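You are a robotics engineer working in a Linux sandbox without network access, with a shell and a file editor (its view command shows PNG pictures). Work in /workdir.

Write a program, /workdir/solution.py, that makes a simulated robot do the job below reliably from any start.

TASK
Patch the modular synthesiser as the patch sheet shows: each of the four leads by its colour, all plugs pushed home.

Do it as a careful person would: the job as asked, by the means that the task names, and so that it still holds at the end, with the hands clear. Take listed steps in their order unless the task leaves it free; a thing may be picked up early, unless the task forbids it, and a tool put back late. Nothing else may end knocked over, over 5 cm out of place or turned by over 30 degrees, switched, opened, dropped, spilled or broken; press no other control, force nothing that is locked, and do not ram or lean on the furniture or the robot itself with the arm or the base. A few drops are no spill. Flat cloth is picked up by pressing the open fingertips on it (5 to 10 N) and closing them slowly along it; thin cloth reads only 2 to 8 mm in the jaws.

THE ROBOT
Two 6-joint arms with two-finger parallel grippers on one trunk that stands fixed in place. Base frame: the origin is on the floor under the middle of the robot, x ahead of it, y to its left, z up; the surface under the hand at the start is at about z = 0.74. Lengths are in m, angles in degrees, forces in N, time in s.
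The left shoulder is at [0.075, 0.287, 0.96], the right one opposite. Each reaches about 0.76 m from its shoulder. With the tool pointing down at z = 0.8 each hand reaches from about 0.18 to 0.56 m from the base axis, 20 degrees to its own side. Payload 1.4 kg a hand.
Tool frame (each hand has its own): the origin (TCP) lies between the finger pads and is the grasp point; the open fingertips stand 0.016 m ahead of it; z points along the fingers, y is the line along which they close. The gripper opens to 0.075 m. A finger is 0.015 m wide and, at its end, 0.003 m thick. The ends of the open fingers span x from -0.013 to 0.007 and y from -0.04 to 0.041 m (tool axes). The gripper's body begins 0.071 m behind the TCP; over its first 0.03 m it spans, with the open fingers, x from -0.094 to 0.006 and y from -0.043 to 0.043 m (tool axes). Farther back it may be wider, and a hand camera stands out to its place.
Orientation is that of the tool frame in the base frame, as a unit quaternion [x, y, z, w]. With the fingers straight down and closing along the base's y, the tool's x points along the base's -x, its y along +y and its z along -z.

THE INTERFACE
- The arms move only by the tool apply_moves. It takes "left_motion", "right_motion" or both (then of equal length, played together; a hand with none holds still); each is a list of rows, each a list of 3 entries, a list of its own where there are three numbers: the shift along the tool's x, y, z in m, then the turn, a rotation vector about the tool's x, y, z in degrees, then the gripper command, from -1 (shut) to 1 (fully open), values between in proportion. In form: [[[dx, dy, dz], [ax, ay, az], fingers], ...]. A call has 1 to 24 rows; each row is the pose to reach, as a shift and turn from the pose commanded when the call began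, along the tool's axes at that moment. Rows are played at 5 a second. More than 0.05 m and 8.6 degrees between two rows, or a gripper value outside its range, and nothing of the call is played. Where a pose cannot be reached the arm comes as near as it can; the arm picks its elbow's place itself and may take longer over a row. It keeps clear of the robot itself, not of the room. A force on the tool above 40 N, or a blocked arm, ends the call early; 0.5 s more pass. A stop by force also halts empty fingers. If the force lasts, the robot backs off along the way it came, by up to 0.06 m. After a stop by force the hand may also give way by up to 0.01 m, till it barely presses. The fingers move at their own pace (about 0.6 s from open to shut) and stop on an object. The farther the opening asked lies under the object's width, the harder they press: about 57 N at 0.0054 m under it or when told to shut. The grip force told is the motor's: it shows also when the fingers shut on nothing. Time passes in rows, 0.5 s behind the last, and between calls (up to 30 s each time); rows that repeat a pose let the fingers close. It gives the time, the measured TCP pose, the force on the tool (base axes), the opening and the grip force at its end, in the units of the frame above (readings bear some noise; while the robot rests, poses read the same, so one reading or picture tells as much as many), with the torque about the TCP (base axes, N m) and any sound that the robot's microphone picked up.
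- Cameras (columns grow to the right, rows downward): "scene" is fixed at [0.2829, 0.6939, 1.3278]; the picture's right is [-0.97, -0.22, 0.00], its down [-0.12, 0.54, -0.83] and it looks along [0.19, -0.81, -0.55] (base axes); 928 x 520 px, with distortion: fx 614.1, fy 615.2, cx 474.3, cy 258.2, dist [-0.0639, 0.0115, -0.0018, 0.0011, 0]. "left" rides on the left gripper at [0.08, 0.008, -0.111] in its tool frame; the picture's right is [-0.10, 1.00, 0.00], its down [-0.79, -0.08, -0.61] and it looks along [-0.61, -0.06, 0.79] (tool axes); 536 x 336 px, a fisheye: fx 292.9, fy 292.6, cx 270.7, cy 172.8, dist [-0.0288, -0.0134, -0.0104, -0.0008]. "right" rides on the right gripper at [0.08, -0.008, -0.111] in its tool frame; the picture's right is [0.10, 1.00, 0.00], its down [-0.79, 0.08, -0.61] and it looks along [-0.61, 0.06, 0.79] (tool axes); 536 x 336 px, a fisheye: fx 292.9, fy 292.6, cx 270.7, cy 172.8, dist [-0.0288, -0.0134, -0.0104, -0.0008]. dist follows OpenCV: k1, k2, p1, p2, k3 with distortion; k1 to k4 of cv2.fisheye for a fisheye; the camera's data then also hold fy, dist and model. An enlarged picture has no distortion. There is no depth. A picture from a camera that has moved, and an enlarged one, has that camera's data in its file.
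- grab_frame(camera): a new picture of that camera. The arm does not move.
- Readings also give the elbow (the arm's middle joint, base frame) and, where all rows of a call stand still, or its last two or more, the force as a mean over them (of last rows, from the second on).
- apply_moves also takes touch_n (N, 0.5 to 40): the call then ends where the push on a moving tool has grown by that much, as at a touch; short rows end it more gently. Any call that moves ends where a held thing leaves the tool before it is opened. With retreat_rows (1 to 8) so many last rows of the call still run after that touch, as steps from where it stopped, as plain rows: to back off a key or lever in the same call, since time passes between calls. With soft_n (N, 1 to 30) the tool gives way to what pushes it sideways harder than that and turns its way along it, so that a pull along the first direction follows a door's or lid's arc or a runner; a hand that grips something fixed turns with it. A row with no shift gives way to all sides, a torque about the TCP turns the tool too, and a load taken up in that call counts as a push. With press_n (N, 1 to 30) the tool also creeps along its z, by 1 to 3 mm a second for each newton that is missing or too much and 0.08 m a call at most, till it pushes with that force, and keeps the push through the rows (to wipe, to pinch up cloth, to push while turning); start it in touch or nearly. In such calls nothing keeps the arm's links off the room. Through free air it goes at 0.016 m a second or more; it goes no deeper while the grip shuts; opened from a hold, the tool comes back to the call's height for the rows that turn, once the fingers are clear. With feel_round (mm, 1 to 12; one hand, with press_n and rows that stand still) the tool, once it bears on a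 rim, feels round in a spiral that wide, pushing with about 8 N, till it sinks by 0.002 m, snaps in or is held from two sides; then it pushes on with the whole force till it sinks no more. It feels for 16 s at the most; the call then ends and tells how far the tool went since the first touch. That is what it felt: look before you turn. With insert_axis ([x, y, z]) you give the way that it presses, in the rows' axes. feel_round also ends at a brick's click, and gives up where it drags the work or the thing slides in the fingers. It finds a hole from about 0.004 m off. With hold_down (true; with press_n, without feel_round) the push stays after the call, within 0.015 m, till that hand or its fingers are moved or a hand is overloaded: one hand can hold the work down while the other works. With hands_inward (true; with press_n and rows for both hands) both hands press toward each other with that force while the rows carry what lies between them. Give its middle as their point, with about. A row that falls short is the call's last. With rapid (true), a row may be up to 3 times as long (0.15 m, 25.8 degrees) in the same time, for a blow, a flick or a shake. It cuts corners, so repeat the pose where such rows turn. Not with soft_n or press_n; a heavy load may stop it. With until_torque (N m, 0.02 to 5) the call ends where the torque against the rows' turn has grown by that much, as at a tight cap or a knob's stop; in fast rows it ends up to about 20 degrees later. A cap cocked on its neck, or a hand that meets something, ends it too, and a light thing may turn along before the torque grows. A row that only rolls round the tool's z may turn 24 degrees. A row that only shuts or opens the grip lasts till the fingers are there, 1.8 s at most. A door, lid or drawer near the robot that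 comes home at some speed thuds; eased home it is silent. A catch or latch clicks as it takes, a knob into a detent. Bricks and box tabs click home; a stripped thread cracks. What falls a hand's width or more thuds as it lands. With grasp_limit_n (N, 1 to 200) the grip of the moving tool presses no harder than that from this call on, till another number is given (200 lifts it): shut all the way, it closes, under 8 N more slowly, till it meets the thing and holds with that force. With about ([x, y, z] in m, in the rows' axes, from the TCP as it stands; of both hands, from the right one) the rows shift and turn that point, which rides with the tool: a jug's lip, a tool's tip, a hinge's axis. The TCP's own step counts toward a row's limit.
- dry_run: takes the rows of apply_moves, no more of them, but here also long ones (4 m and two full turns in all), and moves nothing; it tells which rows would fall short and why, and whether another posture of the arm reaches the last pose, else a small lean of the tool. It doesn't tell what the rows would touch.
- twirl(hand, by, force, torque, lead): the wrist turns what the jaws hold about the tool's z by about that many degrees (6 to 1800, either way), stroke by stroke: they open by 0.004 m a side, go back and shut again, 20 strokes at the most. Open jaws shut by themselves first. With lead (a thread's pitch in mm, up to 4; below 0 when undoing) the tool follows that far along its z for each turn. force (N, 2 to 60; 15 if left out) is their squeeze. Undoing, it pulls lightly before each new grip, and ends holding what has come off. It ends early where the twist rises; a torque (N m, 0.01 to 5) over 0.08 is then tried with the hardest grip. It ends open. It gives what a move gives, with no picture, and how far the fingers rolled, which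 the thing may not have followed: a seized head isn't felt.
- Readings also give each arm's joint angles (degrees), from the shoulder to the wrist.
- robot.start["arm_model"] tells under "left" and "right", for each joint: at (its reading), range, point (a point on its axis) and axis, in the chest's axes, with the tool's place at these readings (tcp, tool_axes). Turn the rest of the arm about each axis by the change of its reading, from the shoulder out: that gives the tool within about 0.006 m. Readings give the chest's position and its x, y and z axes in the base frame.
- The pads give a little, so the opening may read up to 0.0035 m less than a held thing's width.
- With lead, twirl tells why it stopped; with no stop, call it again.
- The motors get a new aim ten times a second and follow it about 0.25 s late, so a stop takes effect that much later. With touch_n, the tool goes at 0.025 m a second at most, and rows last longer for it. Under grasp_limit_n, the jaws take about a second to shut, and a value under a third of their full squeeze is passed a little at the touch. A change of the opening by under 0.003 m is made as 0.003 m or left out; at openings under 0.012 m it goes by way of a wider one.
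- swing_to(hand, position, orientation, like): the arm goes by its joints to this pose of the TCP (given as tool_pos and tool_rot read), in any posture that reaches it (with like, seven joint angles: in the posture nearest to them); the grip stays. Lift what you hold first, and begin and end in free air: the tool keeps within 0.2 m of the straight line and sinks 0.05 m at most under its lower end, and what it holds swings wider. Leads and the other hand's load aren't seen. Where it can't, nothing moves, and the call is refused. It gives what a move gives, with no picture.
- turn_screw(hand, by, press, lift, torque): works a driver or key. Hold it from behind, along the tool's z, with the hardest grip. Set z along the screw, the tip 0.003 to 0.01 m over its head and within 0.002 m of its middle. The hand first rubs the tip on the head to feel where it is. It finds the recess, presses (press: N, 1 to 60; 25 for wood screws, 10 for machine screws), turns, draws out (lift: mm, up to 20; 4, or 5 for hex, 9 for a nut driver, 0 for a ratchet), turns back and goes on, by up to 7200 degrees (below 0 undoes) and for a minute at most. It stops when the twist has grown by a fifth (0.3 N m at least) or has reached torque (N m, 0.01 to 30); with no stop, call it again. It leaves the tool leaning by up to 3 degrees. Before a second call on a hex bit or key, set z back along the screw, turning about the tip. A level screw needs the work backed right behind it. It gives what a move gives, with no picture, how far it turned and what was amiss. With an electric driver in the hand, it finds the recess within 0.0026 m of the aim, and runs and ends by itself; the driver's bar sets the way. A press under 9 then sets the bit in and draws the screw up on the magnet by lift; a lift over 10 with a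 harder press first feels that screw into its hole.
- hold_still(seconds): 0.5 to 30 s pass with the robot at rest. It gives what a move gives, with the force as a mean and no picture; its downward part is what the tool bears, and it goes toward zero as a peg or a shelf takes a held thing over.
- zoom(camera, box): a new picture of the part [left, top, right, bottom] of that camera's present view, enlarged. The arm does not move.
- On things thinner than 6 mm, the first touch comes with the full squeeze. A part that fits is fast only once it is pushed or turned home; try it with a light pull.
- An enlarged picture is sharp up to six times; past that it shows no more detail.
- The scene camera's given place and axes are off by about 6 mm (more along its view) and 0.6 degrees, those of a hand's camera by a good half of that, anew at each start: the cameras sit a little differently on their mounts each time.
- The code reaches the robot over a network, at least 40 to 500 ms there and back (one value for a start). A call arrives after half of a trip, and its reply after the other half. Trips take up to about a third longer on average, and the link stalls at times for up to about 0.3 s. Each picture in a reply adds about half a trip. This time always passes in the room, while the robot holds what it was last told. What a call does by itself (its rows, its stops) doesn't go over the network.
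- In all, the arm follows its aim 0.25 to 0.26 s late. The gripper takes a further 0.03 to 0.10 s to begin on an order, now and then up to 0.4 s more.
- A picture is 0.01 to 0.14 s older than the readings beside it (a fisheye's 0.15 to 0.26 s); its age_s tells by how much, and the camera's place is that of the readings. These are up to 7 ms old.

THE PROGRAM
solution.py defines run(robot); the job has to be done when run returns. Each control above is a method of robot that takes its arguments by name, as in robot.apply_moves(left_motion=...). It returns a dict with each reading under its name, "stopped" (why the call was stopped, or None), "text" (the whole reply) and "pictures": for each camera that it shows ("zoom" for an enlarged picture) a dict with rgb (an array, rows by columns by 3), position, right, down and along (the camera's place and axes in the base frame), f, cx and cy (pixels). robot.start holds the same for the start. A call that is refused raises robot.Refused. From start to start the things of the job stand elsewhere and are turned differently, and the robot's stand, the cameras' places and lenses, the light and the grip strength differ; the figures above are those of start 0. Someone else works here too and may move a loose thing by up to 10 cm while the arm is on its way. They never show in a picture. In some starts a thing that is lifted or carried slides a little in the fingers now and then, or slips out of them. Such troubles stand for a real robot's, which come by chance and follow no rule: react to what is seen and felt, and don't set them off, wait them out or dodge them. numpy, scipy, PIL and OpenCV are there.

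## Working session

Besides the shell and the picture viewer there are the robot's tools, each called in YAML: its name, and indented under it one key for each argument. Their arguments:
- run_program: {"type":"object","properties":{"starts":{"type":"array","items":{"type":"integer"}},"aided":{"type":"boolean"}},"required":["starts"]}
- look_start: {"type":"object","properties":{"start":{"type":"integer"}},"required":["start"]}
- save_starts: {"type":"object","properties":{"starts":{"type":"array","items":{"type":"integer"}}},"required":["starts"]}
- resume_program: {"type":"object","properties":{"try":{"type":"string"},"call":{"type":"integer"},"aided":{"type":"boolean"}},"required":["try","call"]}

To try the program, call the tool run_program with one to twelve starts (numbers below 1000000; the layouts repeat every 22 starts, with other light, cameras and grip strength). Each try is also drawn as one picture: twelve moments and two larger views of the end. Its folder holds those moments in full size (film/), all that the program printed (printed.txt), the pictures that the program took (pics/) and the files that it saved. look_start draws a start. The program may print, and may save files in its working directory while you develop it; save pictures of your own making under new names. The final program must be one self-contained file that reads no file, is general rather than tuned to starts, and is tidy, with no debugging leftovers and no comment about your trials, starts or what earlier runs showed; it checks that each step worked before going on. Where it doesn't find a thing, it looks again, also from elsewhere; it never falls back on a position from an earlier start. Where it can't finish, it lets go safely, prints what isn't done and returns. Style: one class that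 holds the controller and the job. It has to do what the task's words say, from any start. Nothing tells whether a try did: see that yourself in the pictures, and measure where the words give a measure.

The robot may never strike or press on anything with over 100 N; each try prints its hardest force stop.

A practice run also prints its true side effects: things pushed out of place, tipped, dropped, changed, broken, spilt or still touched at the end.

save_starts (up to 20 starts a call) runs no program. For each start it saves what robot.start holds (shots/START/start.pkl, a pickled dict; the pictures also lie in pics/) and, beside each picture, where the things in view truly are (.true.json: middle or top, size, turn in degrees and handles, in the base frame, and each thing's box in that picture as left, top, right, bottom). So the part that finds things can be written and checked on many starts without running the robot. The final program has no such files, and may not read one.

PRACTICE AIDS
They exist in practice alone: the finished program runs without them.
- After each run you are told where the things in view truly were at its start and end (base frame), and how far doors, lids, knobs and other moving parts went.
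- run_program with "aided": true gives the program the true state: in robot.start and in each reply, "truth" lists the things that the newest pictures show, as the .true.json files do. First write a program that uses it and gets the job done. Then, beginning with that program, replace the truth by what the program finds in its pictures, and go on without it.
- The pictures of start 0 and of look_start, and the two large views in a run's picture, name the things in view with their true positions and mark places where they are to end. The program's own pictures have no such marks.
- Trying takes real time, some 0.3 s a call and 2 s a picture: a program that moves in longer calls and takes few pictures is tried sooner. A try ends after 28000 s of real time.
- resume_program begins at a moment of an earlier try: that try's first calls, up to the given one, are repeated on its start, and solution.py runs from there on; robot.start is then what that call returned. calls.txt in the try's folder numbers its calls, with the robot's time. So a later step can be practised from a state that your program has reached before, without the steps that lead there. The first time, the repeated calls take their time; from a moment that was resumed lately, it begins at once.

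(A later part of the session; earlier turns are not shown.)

```bash
cd /workdir && ls && cat build.sh && cat src/0_head.py src/a_geom.py src/b_panel.py
```

```text
__pycache__
build.sh
cal.pkl
dev.py
devlog.py
kin.py
lay.py
mont.py
pics
rect.py
runs
shots
solution.py
src
start0
t1.py
t10.py
t11.py
t12.py
t13.py
t14.py
t2.py
t3.py
t4.py
t5.py
t6.py
t7.py
t8.py
t8b.py
t9.py
tv.py
view
#!/bin/bash
# ./build.sh [final]
cd /workdir; cat src/[0a-z]_*.py > solution.py
[ "$1" = final ] || cat devlog.py >> solution.py
python -m py_compile solution.py && wc -l solution.py
from types import SimpleNamespace

import cv2
import numpy as np
from numpy.linalg import inv, norm
from scipy import ndimage
from scipy.optimize import least_squares
from scipy.spatial.transform import Rotation

TABLE_Z = 0.74
PANEL_Z = 0.798
PANEL_DEPTH = 0.13
MODULE_WIDTH = 0.06
KNOB_X = 0.0225
RING_RADIUS = 0.00525
JACKS = {name: np.array([x, y, 0.0]) for name, x, y in [
    ("OSCILLATOR RAMP", -0.012, 0.135), ("OSCILLATOR PULSE", -0.012, 0.105), ("OSCILLATOR PITCH", -0.045, 0.12),
    ("FILTER IN", -0.012, 0.075), ("FILTER OUT", -0.012, 0.045), ("FILTER CUTOFF", -0.045, 0.06),
    ("WAVE SINE", -0.012, 0.015), ("WAVE STEP", -0.012, -0.015),
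    ("ENVELOPE GATE", -0.012, -0.045), ("ENVELOPE OUT", -0.012, -0.075),
    ("AMPLIFIER IN", -0.012, -0.105), ("AMPLIFIER OUT", -0.012, -0.135), ("AMPLIFIER LEVEL", -0.045, -0.12)]}
MODULE_COLOURS = np.array([[180, 191, 203], [70, 73, 82], [143, 184, 206], [197, 197, 168], [74, 85, 100]], float)
RING_COLOUR = np.array([122, 134, 146.])
SCREW_COLOUR = np.array([178, 187, 198.])
CASE_COLOUR = np.array([30, 33, 35.])
CHEEK_COLOUR = np.array([150, 110, 90.])
PAPER_COLOUR = np.array([210, 213, 205.])



COLOURS = ("red", "blue", "yellow", "green")
PIN_LENGTH = 0.014
BARREL_LENGTH = 0.026
BARREL_RADIUS = 0.0051
# A plug's outline. Sides: distance from the barrel's face, radius, taper. Rims: distance, radius, offset, facing.
PLUG_SIDES = np.array([[along, BARREL_RADIUS, 0] for along in np.linspace(0.002, 0.0245, 16)]
                      + [[0.0006, 0.00485, -0.4], [0.0275, 0.0034, 0], [0.0287, 0.0034, 0], [0.031, 0.003, 0]])
PLUG_RIMS = np.array([[0, 0.00455, side, -1] for side in np.linspace(0.0021, 0.0039, 6)]
                     + [[0.026, 0.0047, side, 1] for side in (0.0038, 0.004, 0.0042)])

MAP_CORNER, MAP_CELL, MAP_SHAPE = np.array([0.15, -0.5, TABLE_Z + 0.002]), 0.004, (110, 250)

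SIDES = {"left": 1, "right": -1}
OTHER = {"left": "right", "right": "left"}
STIFFNESS = np.array([80, 80, 80, 10, 10, 10.])
FULL_WIDTH = 0.075
PICK_WIDTH = 0.03
FINGERTIP = 0.016
PICK_PITCH = -38
BENCH_EDGE, BENCH_TOP = 0.17, 0.87
WIDE_BOX = [100, 0, 436, 336]
FINGER_BOX = [165, 60, 375, 270]
PANEL_BOX = [150, 0, 390, 240]
PLUG_BOX = [210, 90, 330, 210]
# ---------------------------------------------------------------- geometry

def frame(position=(0, 0, 0), rotation=np.eye(3)):
    """The 4 x 4 pose of a position and a rotation matrix."""
    pose = np.eye(4)
    pose[:3, :3], pose[:3, 3] = rotation, position
    return pose


def turn(vector):
    """The rotation matrix of a rotation vector in radians."""
    return cv2.Rodrigues(np.array(vector, float))[0]


def turn_vector(rotation):
    return Rotation.from_matrix(rotation).as_rotvec()


def flat_frame(position, heading):
    """A level frame whose x axis has this heading in degrees."""
    return frame(position, turn([0, 0, np.radians(heading)]))


def heading_of(pose):
    return np.degrees(np.arctan2(pose[1, 0], pose[0, 0]))


def shifted(pose, shift):
    return frame(pose[:3, 3] + shift, pose[:3, :3])


def nudged(pose, step, centre):
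    """The pose shifted by step[:3] and turned by step[3:] about a centre, in its parent's axes."""
    rotation = turn(step[3:])
    return frame(centre + rotation @ (pose[:3, 3] - centre) + step[:3], rotation @ pose[:3, :3])


def offset(pose, other, centre):
    """The step that nudges the other pose onto this one."""
    change = pose @ inv(other)
    return np.r_[placed(change, centre) - centre, turn_vector(change[:3, :3])]


def placed(pose, points):
    return np.asarray(points) @ pose[:3, :3].T + pose[:3, 3]


def unit(vectors):
    return vectors / (norm(vectors, axis=-1, keepdims=True) + 1e-12)


def grid(*axes):
    return np.stack(np.meshgrid(*axes, indexing="ij"), -1).reshape(-1, len(axes))




def levelled(panel):
    """A measured pose of the panel, set level at its known height."""
    return flat_frame([*panel[:2, 3], PANEL_Z], heading_of(panel))
# ---------------------------------------------------------------- pictures

def camera_pose(picture):
    axes = np.transpose([picture["right"], picture["down"], picture["along"]])
    return frame(picture["position"], Rotation.from_matrix(axes).as_matrix())


def project(view, points):
    """The pixels of points given in the camera's frame."""
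    return points[..., :2] / np.maximum(points[..., 2:], 1e-3) * view.f + view.centre


def sample(image, pixels):
    """The image at an array of pixels, and which of them lie inside it."""
    flat = pixels.reshape(-1, 2).T[::-1]
    layers = [ndimage.map_coordinates(layer, flat, order=1, cval=np.nan) for layer in np.atleast_3d(image).transpose(2, 0, 1)]
    values = np.stack(layers, -1).reshape(*pixels.shape[:-1], len(layers))
    return np.nan_to_num(values), ~np.isnan(values[..., 0])


def opponents(rgb, colour_gain):
    """Brightness and two colour differences of an array of colours."""
    red, green, blue = np.moveaxis(np.asarray(rgb, np.float32), -1, 0)
    return np.stack([(red + green + blue) / 3, colour_gain * (red - blue), colour_gain * (green - (red + blue) / 2)], -1)


def fit_outline(view, pose, outline, find_edges, reaches, spread):
    """Move a pose in the camera's frame till its outline lies on the picture's edges.

    outline(pose) gives points and outward directions in the camera's frame, find_edges gives each point's
    distance to its edge in pixels (nan where there is none), and spread is how far the first pose may be off
    along and about its own axes. Returns the pose and which points found their edge.
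    """
    first = pose
    axes = np.kron(np.eye(2), first[:3, :3])
    prior = np.diag(1 / np.asarray(spread)) @ axes.T
    for reach in reaches:
        points, outward = outline(pose)
        pixels = project(view, points)
        along = project(view, points + 1e-5 * np.cross(outward[0], outward[1])) - pixels
        normals = unit(along[:, ::-1] * [1, -1])
        normals *= np.sign(np.sum(normals * (project(view, points + 1e-5 * outward[0]) - pixels), 1, keepdims=True))
        gaps = find_edges(pixels, normals, reach)
        seen = ~np.isnan(gaps)
        if seen.sum() < 12:
            return pose, np.zeros(len(gaps), bool)
        targets = (pixels + normals * np.nan_to_num(gaps)[:, None])[seen]

        def misses(trial):
            return np.sum((project(view, outline(trial)[0][seen]) - targets) * normals[seen], 1)

        for scale in np.geomspace(reach / 2, max(reach / 8, reaches[-1] / 4), 4):
            centre = first[:3, 3]
            miss = misses(pose)
            slopes = np.stack([misses(nudged(pose, step, centre)) - miss for step in 1e-6 * np.eye(6)], 1) / 1e-6
            weights = 1 / (1 + (miss / scale) ** 2) / (3 * scale)
            rows = np.vstack([slopes * weights[:, None], prior])
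            wanted = -np.r_[miss * weights, prior @ offset(pose, first, centre)]
            pose = nudged(pose, np.linalg.lstsq(rows, wanted, rcond=None)[0], centre)
    seen[seen] = np.abs(misses(pose)) < reaches[-1] / 2
    return pose, seen


def step_edges(view, pixels, normals, reach, steps, least):
    """How far along each normal the picture shows the expected colour step; nan where it shows none."""
    half = int(np.ceil(reach))
    span = np.arange(-half - 2, half + 3.0)
    side = normals[:, ::-1] * [1, -1]
    lines = pixels[:, None] + span[:, None] * normals[:, None]
    profile, inside = sample(view.rgb, np.stack([lines + k * side[:, None] for k in (-1, 0, 1)]))
    profile = opponents(profile.mean(0), 2)
    change = profile[:, 2:] - profile[:, :-2]
    expected = opponents(steps, 2)
    size = norm(expected, axis=1)
    response = np.sum(change * unit(expected)[:, None], 2)
    likeness = response / (norm(change, axis=2) + 1e-6)
    rating = np.minimum(response / size[:, None], 0.8) * (likeness > 0.8) * (1 - 0.4 * (span[1:-1] / (half + 1)) ** 2)
    peaks = (response[:, 1:-1] >= response[:, :-2]) & (response[:, 1:-1] >= response[:, 2:])
    best = np.argmax(rating[:, 1:-1] * peaks, 1) + 1
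    each = np.arange(len(best))
    before, at, after = (response[each, best + k] for k in (-1, 0, 1))
    gaps = span[best + 1] + 0.5 * (after - before) / np.maximum(2 * at - before - after, 1e-6)
    clear = sample(view.clear, pixels)[0][:, 0] > 0.5
    good = inside.all((0, 2)) & clear & peaks[each, best - 1] & (rating[each, best] > least)
    return np.where(good, gaps, np.nan)


# ---------------------------------------------------------------- the panel, and its drawing on the patch sheet

def module_colour(y):
    return MODULE_COLOURS[np.clip(((0.15 - np.asarray(y)) / MODULE_WIDTH).astype(int), 0, 4)]


def panel_edges(solid):
    """Points on the panel's printed edges, the directions across them, and the colour steps that way."""
    points, across, steps = [], [], []
    for x, y in grid(np.linspace(-0.062, 0.062, 32), [-0.09, -0.03, 0.03, 0.09]):
        points.append([x, y, 0])
        across.append([0, 1, 0])
        steps.append(module_colour(y + 0.01) - module_colour(y - 0.01))
    for y in np.arange(-0.1475, 0.15, 0.005):
        for x in [-PANEL_DEPTH / 2] if solid else [-PANEL_DEPTH / 2, PANEL_DEPTH / 2]:
            points.append([x, y, 0])
            across.append([np.sign(x), 0, 0])
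            steps.append((CASE_COLOUR if solid else PAPER_COLOUR) - module_colour(y))
    discs = [(place, RING_RADIUS, RING_COLOUR, 20) for place in JACKS.values()]
    discs += [([x, y + side, 0], 0.0025, SCREW_COLOUR, 8) for x, y, side in grid([-0.0612, 0.0612], [0.06, -0.12], [-0.022, 0.022])]
    for place, radius, colour, count in discs:
        for angle in np.arange(count) * 2 * np.pi / count:
            across.append([np.cos(angle), np.sin(angle), 0])
            points.append(place + radius * np.array(across[-1]))
            steps.append(module_colour(place[1]) - colour)
    return np.array(points), np.array(across, float), np.array(steps, float)


def panel_patches(solid):
    """Points on and around the panel with their colours, for a rough match."""
    ys = (0.06 * np.arange(-2, 3)[:, None] + [-0.023, -0.008, 0.008, 0.023]).ravel()
    top = grid([-0.057, -0.035, -0.003, 0.005, 0.04], ys, [0])
    parts = [(top, module_colour(top[:, 1]))]
    knobs = grid([KNOB_X - 0.004, KNOB_X + 0.004], (0.06 * np.arange(-2, 3)[:, None] + [-0.004, 0.004]).ravel(), [0])
    if solid:
        parts += [(grid([-0.065], ys, [-0.008, -0.04]), CASE_COLOUR),
                  (grid(np.linspace(-0.06, 0.06, 6), [-0.157, 0.157], [0.002]), CHEEK_COLOUR)]
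    else:
        parts += [(knobs, CASE_COLOUR), (grid([-0.069, 0.069], ys, [0]), PAPER_COLOUR)]
    return np.vstack([p for p, _ in parts]), np.vstack([np.broadcast_to(c, p.shape) for p, c in parts])


def likeness_to_panel(view, poses, solid):
    """How well the picture's colours match the panel at each of many poses in the camera's frame."""
    points, colours = panel_patches(solid)
    model = opponents(colours, 2.5)
    image = opponents(cv2.GaussianBlur(view.rgb, (0, 0), 2), 2.5)
    scores = []
    for chunk in np.array_split(poses, len(poses) // 1000 + 1):
        pixels = project(view, points @ chunk[:, :3, :3].transpose(0, 2, 1) + chunk[:, None, :3, 3])
        kept = np.clip(pixels, 0, np.array(image.shape[1::-1]) - 1)
        column, row = np.moveaxis(np.rint(kept).astype(int), -1, 0)
        weight = ((kept == pixels).all(-1) * view.clear[row, column])[..., None]
        count = weight.sum(1, keepdims=True) + 1e-6
        found, wanted = ((values - (values * weight).sum(1, keepdims=True) / count) * weight for values in (image[row, column], model))
        match = (found * wanted).sum((1, 2)) / np.sqrt(((found ** 2).sum((1, 2)) + 1e3) * ((wanted ** 2).sum((1, 2)) + 1e3))
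        scores.append(match * np.minimum(count[:, 0, 0] / len(points), 0.7) ** 0.25)
    return np.concatenate(scores)


def scattered(pose, spread, count, random):
    """Poses strewn about one: shifted along its own axes, and turned about the camera."""
    poses = np.tile(pose, (count, 1, 1))
    steps = random.normal(size=(count, 9)) * np.repeat(spread, 3)
    steps[0] = 0
    own, seen = (Rotation.from_rotvec(steps[:, k:k + 3]).as_matrix() for k in (3, 6))
    poses[:, :3, :3] = seen @ pose[:3, :3] @ own
    poses[:, :3, 3] = (seen @ (pose[:3, 3] + steps[:, :3])[..., None])[..., 0]
    return poses


def fit_panel(view, pose, solid, reaches):
    """The panel's exact pose in the camera's frame from a near one, with the number of jack rings that confirm it."""
    points, across, steps = panel_edges(solid)

    def outline(trial):
        return placed(trial, points), (across @ trial[:3, :3].T, trial[:3, 2])

    def find_edges(pixels, normals, reach):
        ring = np.arange(len(points)) >= len(points) - 20 * len(JACKS) - 64
        gaps = step_edges(view, pixels, normals, reach, steps, 0.15)
        return np.where(ring & (reach > 8), np.nan, gaps)

    pose, seen = fit_outline(view, pose, outline, find_edges, reaches, [0.02] * 3 + [0.1] * 3)
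    rings = seen[-20 * len(JACKS) - 64:-64].reshape(-1, 20).sum(1)
    return pose, int((rings >= 10).sum()), int(seen.sum())


def match_panel(view, guesses, solid, doubt=1.0):
    """The panel's pose in the camera's frame, sought about the likeliest of the guesses; None if it isn't seen."""
    random = np.random.default_rng(0)
    scores = likeness_to_panel(view, guesses, solid)
    best, best_count = None, 0
    for _ in range(4):
        pose = guesses[np.argmax(scores)]
        scores = np.where(norm(guesses[:, :3, 3] - pose[:3, 3], axis=1) < 0.03, -1, scores)
        for scale in doubt * np.array([1, 1, 0.6, 0.4, 0.25, 0.15]):
            poses = scattered(pose, scale * np.array([0.005, 0.025, 0.03]), 600, random)
            pose = poses[np.argmax(likeness_to_panel(view, poses, solid))]
        pose, rings, count = fit_panel(view, pose, solid, (16, 12, 8, 5, 3, 2))
        if (rings >= 3 or count >= 250) and count > best_count:
            best, best_count = pose, count
        if rings >= 5 or count >= 300:
            break
    return best


def read_sheet(view, drawing):
    """The two jacks that the sheet's drawing marks with each colour; None unless all of them show."""
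    places = np.array(list(JACKS.values()))
    dots = places[:, None] + grid(*[[-0.003, 0, 0.003]] * 2, [0])
    colours = sample(view.rgb, project(view, placed(drawing, dots)))[0]
    patch = {colour: [name for name, share in zip(JACKS, (tint_of(colours, colour) > 0.4).mean(1)) if share > 0.7]
             for colour in COLOURS}
    return patch if all(len(names) == 2 for names in patch.values()) else None


def hand_mask(view, width):
    """1 where a hand camera's picture is not covered by its own gripper."""
    clear = np.ones(view.rgb.shape[:2], np.float32)
    finger = np.array([[0.008, -0.002, 0.018], [-0.014, -0.002, 0.018], [0.008, 0.005, 0.018], [0.008, -0.002, -0.07],
                       [0.008, 0.034, -0.06], [-0.094, -0.002, -0.07], [-0.094, 0.02, -0.07]]) + [0, width / 2, 0]
    for part in (finger, finger * [1, -1, 1], grid([0.012, -0.094], [-0.06, 0.06], [-0.068, -0.12])):
        pixels = project(view, placed(view.tool, part))
        cv2.fillConvexPoly(clear, cv2.convexHull(np.clip(pixels, -9999, 9999).astype(np.int32)), 0)
    return clear
```

```bash
cd /workdir && cat src/c_plugs.py src/d_arms.py
```

```text
# ---------------------------------------------------------------- the fingers

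def finger_edges(width):
    """Points on the outline of the two fingertips as their camera sees them, the directions out of it and across both."""
    outer = [[0.005, 0.00333 + 0.178 * (FINGERTIP - z), z, 0, 1, 0.178, 1, 0, 0] for z in np.linspace(0.001, 0.015, 20)]
    inner = [[x, 0, FINGERTIP, 0, -1, 0, 0, 0, 1] for x in np.linspace(-0.005, 0.004, 16)]
    end = [[0.006, y, FINGERTIP + 0.0003, 0, 0, 1, 1, 0, 0] for y in np.linspace(0.0012, 0.002, 4)]
    one = np.array(outer + inner + end) + np.eye(9)[1] * width / 2
    return np.split(np.vstack([one, one * np.tile([1, -1, 1], 3)]), 3, axis=1)


def fit_fingers(view, width):
    """The tool's pose in its camera's frame, from the open fingertips; None if they don't stand out."""
    points, outward, across = finger_edges(width)
    grey = cv2.GaussianBlur(view.rgb.mean(2), (0, 0), 1.5)
    shifts = grid(*[np.arange(-0.012, 0.0121, 0.0005)] * 2, [-0.006, -0.003, 0, 0.003, 0.006])
    inside, outside = (sample(grey, project(view, placed(view.tool, points + gap * outward) + shifts[:, None]))[0][..., 0]
                       for gap in (-0.0007, 0.0007))
    best = shifts[np.argmax(np.clip((outside - inside) / (outside + inside + 10), -0.1, 0.15).sum(1))]

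    def outline(trial):
        return placed(trial, points), (outward @ trial[:3, :3].T, across @ trial[:3, :3].T)

    def find_edges(pixels, normals, reach):
        return falling_edges(-np.log(grey + 10), pixels, normals, reach, 0.06)

    pose, seen = fit_outline(view, shifted(view.tool, best), outline, find_edges, (6, 4, 3, 2), [0.01] * 3 + [0.015] * 3)
    return pose if seen.mean() > 0.7 else None


# ---------------------------------------------------------------- the plugs

def tint_of(rgb, colour):
    """About 1 where a picture has a lead's colour, and under a half elsewhere."""
    red, green, blue = np.moveaxis((rgb + 3) / (rgb.sum(-1, keepdims=True) + 9), -1, 0)
    if colour == "red":
        return (red - green - 0.03) / 0.34
    if colour == "yellow":
        return (np.minimum(red, green) - blue - 0.09) / 0.2
    if colour == "green":
        return (green - np.maximum(red + 0.075, blue)) / 0.19
    return (blue - green) / 0.28


def falling_edges(field, pixels, normals, reach, least):
    """How far along each normal a field falls most steeply; nan where it hardly falls."""
    half = int(np.ceil(reach))
    span = np.arange(-half - 2, half + 3.0)
    lines = pixels[:, None] + span[:, None] * normals[:, None]
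    profile, inside = sample(field, np.stack([lines + k * normals[:, None, ::-1] * [1, -1] for k in (-1, 0, 1)]))
    profile = profile.mean(0)[..., 0]
    fall = profile[:, :-2] - profile[:, 2:]
    best = np.argmax(fall[:, 1:-1], 1) + 1
    before, at, after = (fall[np.arange(len(best)), best + k] for k in (-1, 0, 1))
    gaps = span[best + 1] + 0.5 * (after - before) / np.maximum(2 * at - before - after, 1e-6)
    return np.where(inside.all((0, 2)) & (at > least) & (at >= np.maximum(before, after)), gaps, np.nan)


def on_table(view, pixels, height):
    """Where the rays through these pixels come down to a height over the table."""
    rays = np.c_[(pixels - view.centre) / view.f, np.ones(len(pixels))] @ view.pose[:3, :3].T
    reach = (view.pose[2, 3] - TABLE_Z - height) / np.maximum(-rays[:, 2:], 1e-3)
    return view.pose[:3, 3] + reach * rays


def plug_outline(pose):
    """A plug's coloured outline as a camera at the origin sees it. The pose's x runs from the barrel's face to the cable."""
    axis, face = pose[:3, 0], pose[:3, 3]
    toward = unit((face @ axis) * axis - face)
    sideways = np.cross(axis, toward)
    along, radius, slope = np.tile(PLUG_SIDES, (2, 1)).T[..., None]
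    cosine = np.clip((slope * (face @ axis + along) + radius) / -(face @ toward), -0.95, 0.95)
    radial = cosine * toward + np.sqrt(1 - cosine ** 2) * np.repeat([1, -1], len(PLUG_SIDES))[:, None] * sideways
    normals = unit(radial + slope * axis)
    points = face + along * axis + radius * radial
    rim_along, rim_radius, rim_side, rim_way = np.vstack([PLUG_RIMS, PLUG_RIMS * [1, 1, -1, 1]]).T[..., None]
    near = np.sign(rim_way * (face @ axis + rim_along))
    rim_radial = rim_side / rim_radius * sideways + near * np.sqrt(1 - (rim_side / rim_radius) ** 2) * toward
    return (np.vstack([points, face + rim_along * axis + rim_radius * rim_radial]),
            (np.vstack([normals, rim_way * axis]), np.vstack([points, rim_radial])))


def fit_plug(view, tint, pose, spread):
    """A plug's exact pose in the camera's frame from a near one, and the share of its outline that confirms it."""
    field = tint * view.rgb.sum(2)
    level = np.median(sample(field, project(view, placed(pose, grid(np.linspace(0.003, 0.023, 9), [0], [0]))))[0])

    def find_edges(pixels, normals, reach):
        return falling_edges(field, pixels, normals, reach, 0.08 * max(level, 40))

    reaches = np.maximum(np.array([0.003, 0.0015, 0.0008, 0.0005]) * view.f / pose[2, 3], 3)
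    pose, seen = fit_outline(view, pose, plug_outline, find_edges, reaches, spread)
    return pose, seen.mean()


def lying_plugs(view, colour):
    """The poses, in the base frame, of the plugs of a colour that lie on the table in a view; the clearest first."""
    tint = tint_of(view.rgb, colour)
    marked = np.clip(2 * tint - 0.5, 0, 1) * view.clear
    cells = on_table(view, np.argwhere(marked > 0.5)[:, ::-1], BARREL_RADIUS)
    cells = np.unique(np.round(cells[(np.abs(cells[:, :2] - [0.38, 0]) < [0.25, 0.6]).all(1)] / 0.002), axis=0) * 0.002
    cells[:, 2] = TABLE_Z + BARREL_RADIUS

    def marks(points):
        return sample(marked, project(view, placed(inv(view.pose), points)))[0][..., 0]

    cells = cells[marks(cells[:, None] + grid(*[[-0.0025, 0, 0.0025]] * 2, [0])).mean(1) > 0.75][:2000]
    parts = [(grid(np.linspace(-0.011, 0.011, 6), [-0.0033, 0, 0.0033], [0]), 1.0),
             (grid(np.linspace(-0.010, 0.010, 4), [-0.0085, 0.0085], [0]), -0.6),
             (grid([-0.016, -0.02], [-0.003, 0, 0.003], [0]), -0.5),
             (grid([0.016, 0.02, 0.024], [0], [0]), 0.3),
             (grid([0.017, 0.021], [-0.0055, 0.0055], [0]), -0.3)]
    headings = np.arange(0, 360, 10)
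    scores = np.array([sum(weight * marks(cells[:, None] + placed(flat_frame(0, heading), points)).mean(1)
                           for points, weight in parts) for heading in headings])
    plugs = []
    while scores.size and scores.max() > 0.9:
        heading, cell = np.unravel_index(np.argmax(scores), scores.shape)
        scores[:, norm(cells - cells[cell], axis=1) < 0.011] = 0
        guess = inv(view.pose) @ flat_frame(cells[cell], headings[heading]) @ frame([-BARREL_LENGTH / 2, 0, 0])
        pose, share = fit_plug(view, tint, guess, [0.01, 0.01, 0.001, 1e-4, 0.02, 0.3])
        whole = sample(view.clear, project(view, placed(pose, [[-0.008, 0, 0], [0.036, 0, 0]])))[0].min() > 0.5
        pose = view.pose @ pose
        if share > 0.7 and whole and all(norm(middle_of(pose) - middle_of(other)) > 0.008 for other in plugs):
            plugs.append(pose)
    return plugs


def middle_of(plug):
    return placed(plug, [BARREL_LENGTH / 2, 0, 0])


def clutter_map(views, colour):
    """For each cell of the table map: 0 where the views show bare table or this lead, up to 1 where something else lies."""
    cells = grid(*(np.arange(count) * MAP_CELL for count in MAP_SHAPE), [0]) + MAP_CORNER
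    seen, bare, taken = np.zeros((3, len(cells)), bool)
    for view in views:
        pixels = project(view, placed(inv(view.pose), cells))
        shown = sample(view.clear, pixels)[0][:, 0] > 0.5
        rgb = sample(cv2.GaussianBlur(view.rgb, (0, 0), 2), pixels)[0]
        middle = shown & (np.abs(cells[:, :2] - [0.33, 0]) < [0.07, 0.2]).all(1)
        if middle.sum() < 100:
            continue
        ratio = np.log((rgb + 5) / (np.median(rgb[middle], 0) + 5))
        leads = {name: sample(cv2.dilate(tint_of(view.rgb, name), np.ones((7, 7))), pixels)[0][:, 0] > 0.55 for name in COLOURS}
        bare |= shown & (leads.pop(colour) | (np.ptp(ratio, axis=1) < 0.13) & (np.abs(ratio.mean(1)) < 0.6))
        taken |= shown & np.any(list(leads.values()), 0)
        seen |= shown
    other = ndimage.binary_opening((seen & ~bare).reshape(MAP_SHAPE), np.ones((3, 3)))
    return np.maximum(other | taken.reshape(MAP_SHAPE), 0.2 * ~seen.reshape(MAP_SHAPE))


def clutter_about(clutter, plug):
    """How much lies where tilted fingers go down on a plug at this pose."""
    room = grid(np.arange(-0.028, 0.09, MAP_CELL), np.arange(-0.028, 0.03, MAP_CELL), [0])
    weights = np.where(room[:, 0] < 0.05, 1, 0.3) * np.where(np.abs(room[:, 1]) < 0.021, 1, 0.3)
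    cells = np.clip(np.rint((placed(plug, room) - MAP_CORNER)[:, :2] / MAP_CELL).astype(int), 0, np.array(MAP_SHAPE) - 1)
    return weights @ clutter[cells[:, 0], cells[:, 1]]


# ---------------------------------------------------------------- the arms

def tool_pose(position, yaw, pitch, roll=0):
    """A tool pose. With no yaw and pitch the fingers point down; a pitch above 0 points them away from the robot."""
    return frame(position, Rotation.from_euler("ZYX", [yaw, -pitch, roll], degrees=True).as_matrix() * [-1, 1, -1])


def tool_angles(pose):
    return Rotation.from_matrix(pose[:3, :3] * [-1, 1, -1]).as_euler("ZYX", degrees=True) * [1, -1, 1]


def way_between(first, last, count):
    """So many evenly spaced tool poses after the first, up to the last."""
    ends = [np.r_[pose[:3, 3], tool_angles(pose)] for pose in (first, last)]
    return [tool_pose(row[:3], *row[3:]) for row in np.linspace(*ends, count + 1)[1:]]


def rows_between(first, last, pace):
    yaw, pitch, roll = np.abs(tool_angles(last) - tool_angles(first))
    return int(max(norm(last[:3, 3] - first[:3, 3]) / pace, (np.hypot(yaw, pitch) + roll) / 7)) + 1


def arm_chain(model, chest):
    """An arm's moving joints in the base frame."""
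    used = norm(model["axis"], axis=1) > 0.5
    tool = frame(model["tcp"], Rotation.from_matrix(np.transpose(model["tool_axes"])).as_matrix())
    return SimpleNamespace(used=used, at=np.radians(model["at"])[used], limits=np.radians(model["range"])[used].T, tool=chest @ tool,
                           points=placed(chest, model["point"])[used], axes=unit(np.array(model["axis"])[used]) @ chest[:3, :3].T)


def forward(arm, angles):
    """The tool's pose at these joint angles, and how it moves with each of them."""
    pose, points, axes = np.eye(4), [], []
    for point, axis, angle in zip(arm.points, arm.axes, angles - arm.at):
        points.append(placed(pose, point))
        axes.append(pose[:3, :3] @ axis)
        rotation = turn(axis * angle)
        pose = pose @ frame(point - rotation @ point, rotation)
    pose = pose @ arm.tool
    return pose, np.hstack([np.cross(axes, pose[:3, 3] - points), axes]).T


def solve(arm, goal):
    """The joint angles that put the tool at a pose, whatever their limits."""
    angles = arm.at
    for _ in range(25):
        pose, slopes = forward(arm, angles)
        miss = offset(goal, pose, pose[:3, 3])
        if norm(miss) < 1e-5:
            break
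        step = slopes.T @ np.linalg.solve(slopes @ slopes.T + 1e-5 * np.eye(6), miss)
        angles = angles + step * min(1, 0.5 / np.abs(step).max())
    return angles


def joint_change(arm, angles, change):
    """How the tool is carried when the joints turn on from these angles."""
    return forward(arm, angles + change)[0] @ inv(forward(arm, angles)[0])


def hand_points(pose):
    """Points that outline a hand: fingers, body, camera and wrist."""
    fingers = np.linspace(grid([-0.007, 0.006], [-0.02, 0.02], [FINGERTIP]), grid([-0.094, 0.006], [-0.04, 0.04], [-0.07]), 7)
    return placed(pose, np.vstack([fingers.reshape(-1, 3), grid([-0.094, -0.044, 0.006], [-0.055, 0, 0.055], [-0.075, -0.11]),
                                   grid([0.06, 0.1], [-0.028, 0.028], [-0.09, -0.135]),
                                   grid([-0.08, -0.01], [-0.035, 0.035], [-0.16, -0.21, -0.26])]))


def pinch_pose(plug, yaw, pitch, along):
    """The tool pose whose fingertips rest on the table either side of a lying plug, so far along its barrel."""
    place = placed(plug, [along, 0, 0])
    place[2] = TABLE_Z + 0.0063 * abs(np.sin(np.radians(pitch)))
    return tool_pose(place, (yaw + 180) % 360 - 180, pitch) @ frame([0, 0, -FINGERTIP])


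def resting_plug(pitch, along, flipped):
    """The pose in the tool's frame of a plug gripped so far along its barrel, while it and the fingertips rest on the table."""
    plug = flat_frame([0, 0, TABLE_Z + BARREL_RADIUS], 0)
    return inv(pinch_pose(plug, 180 * flipped, pitch, along)) @ plug


def raised(pose, height):
    return shifted(pose, [0, 0, height])
```

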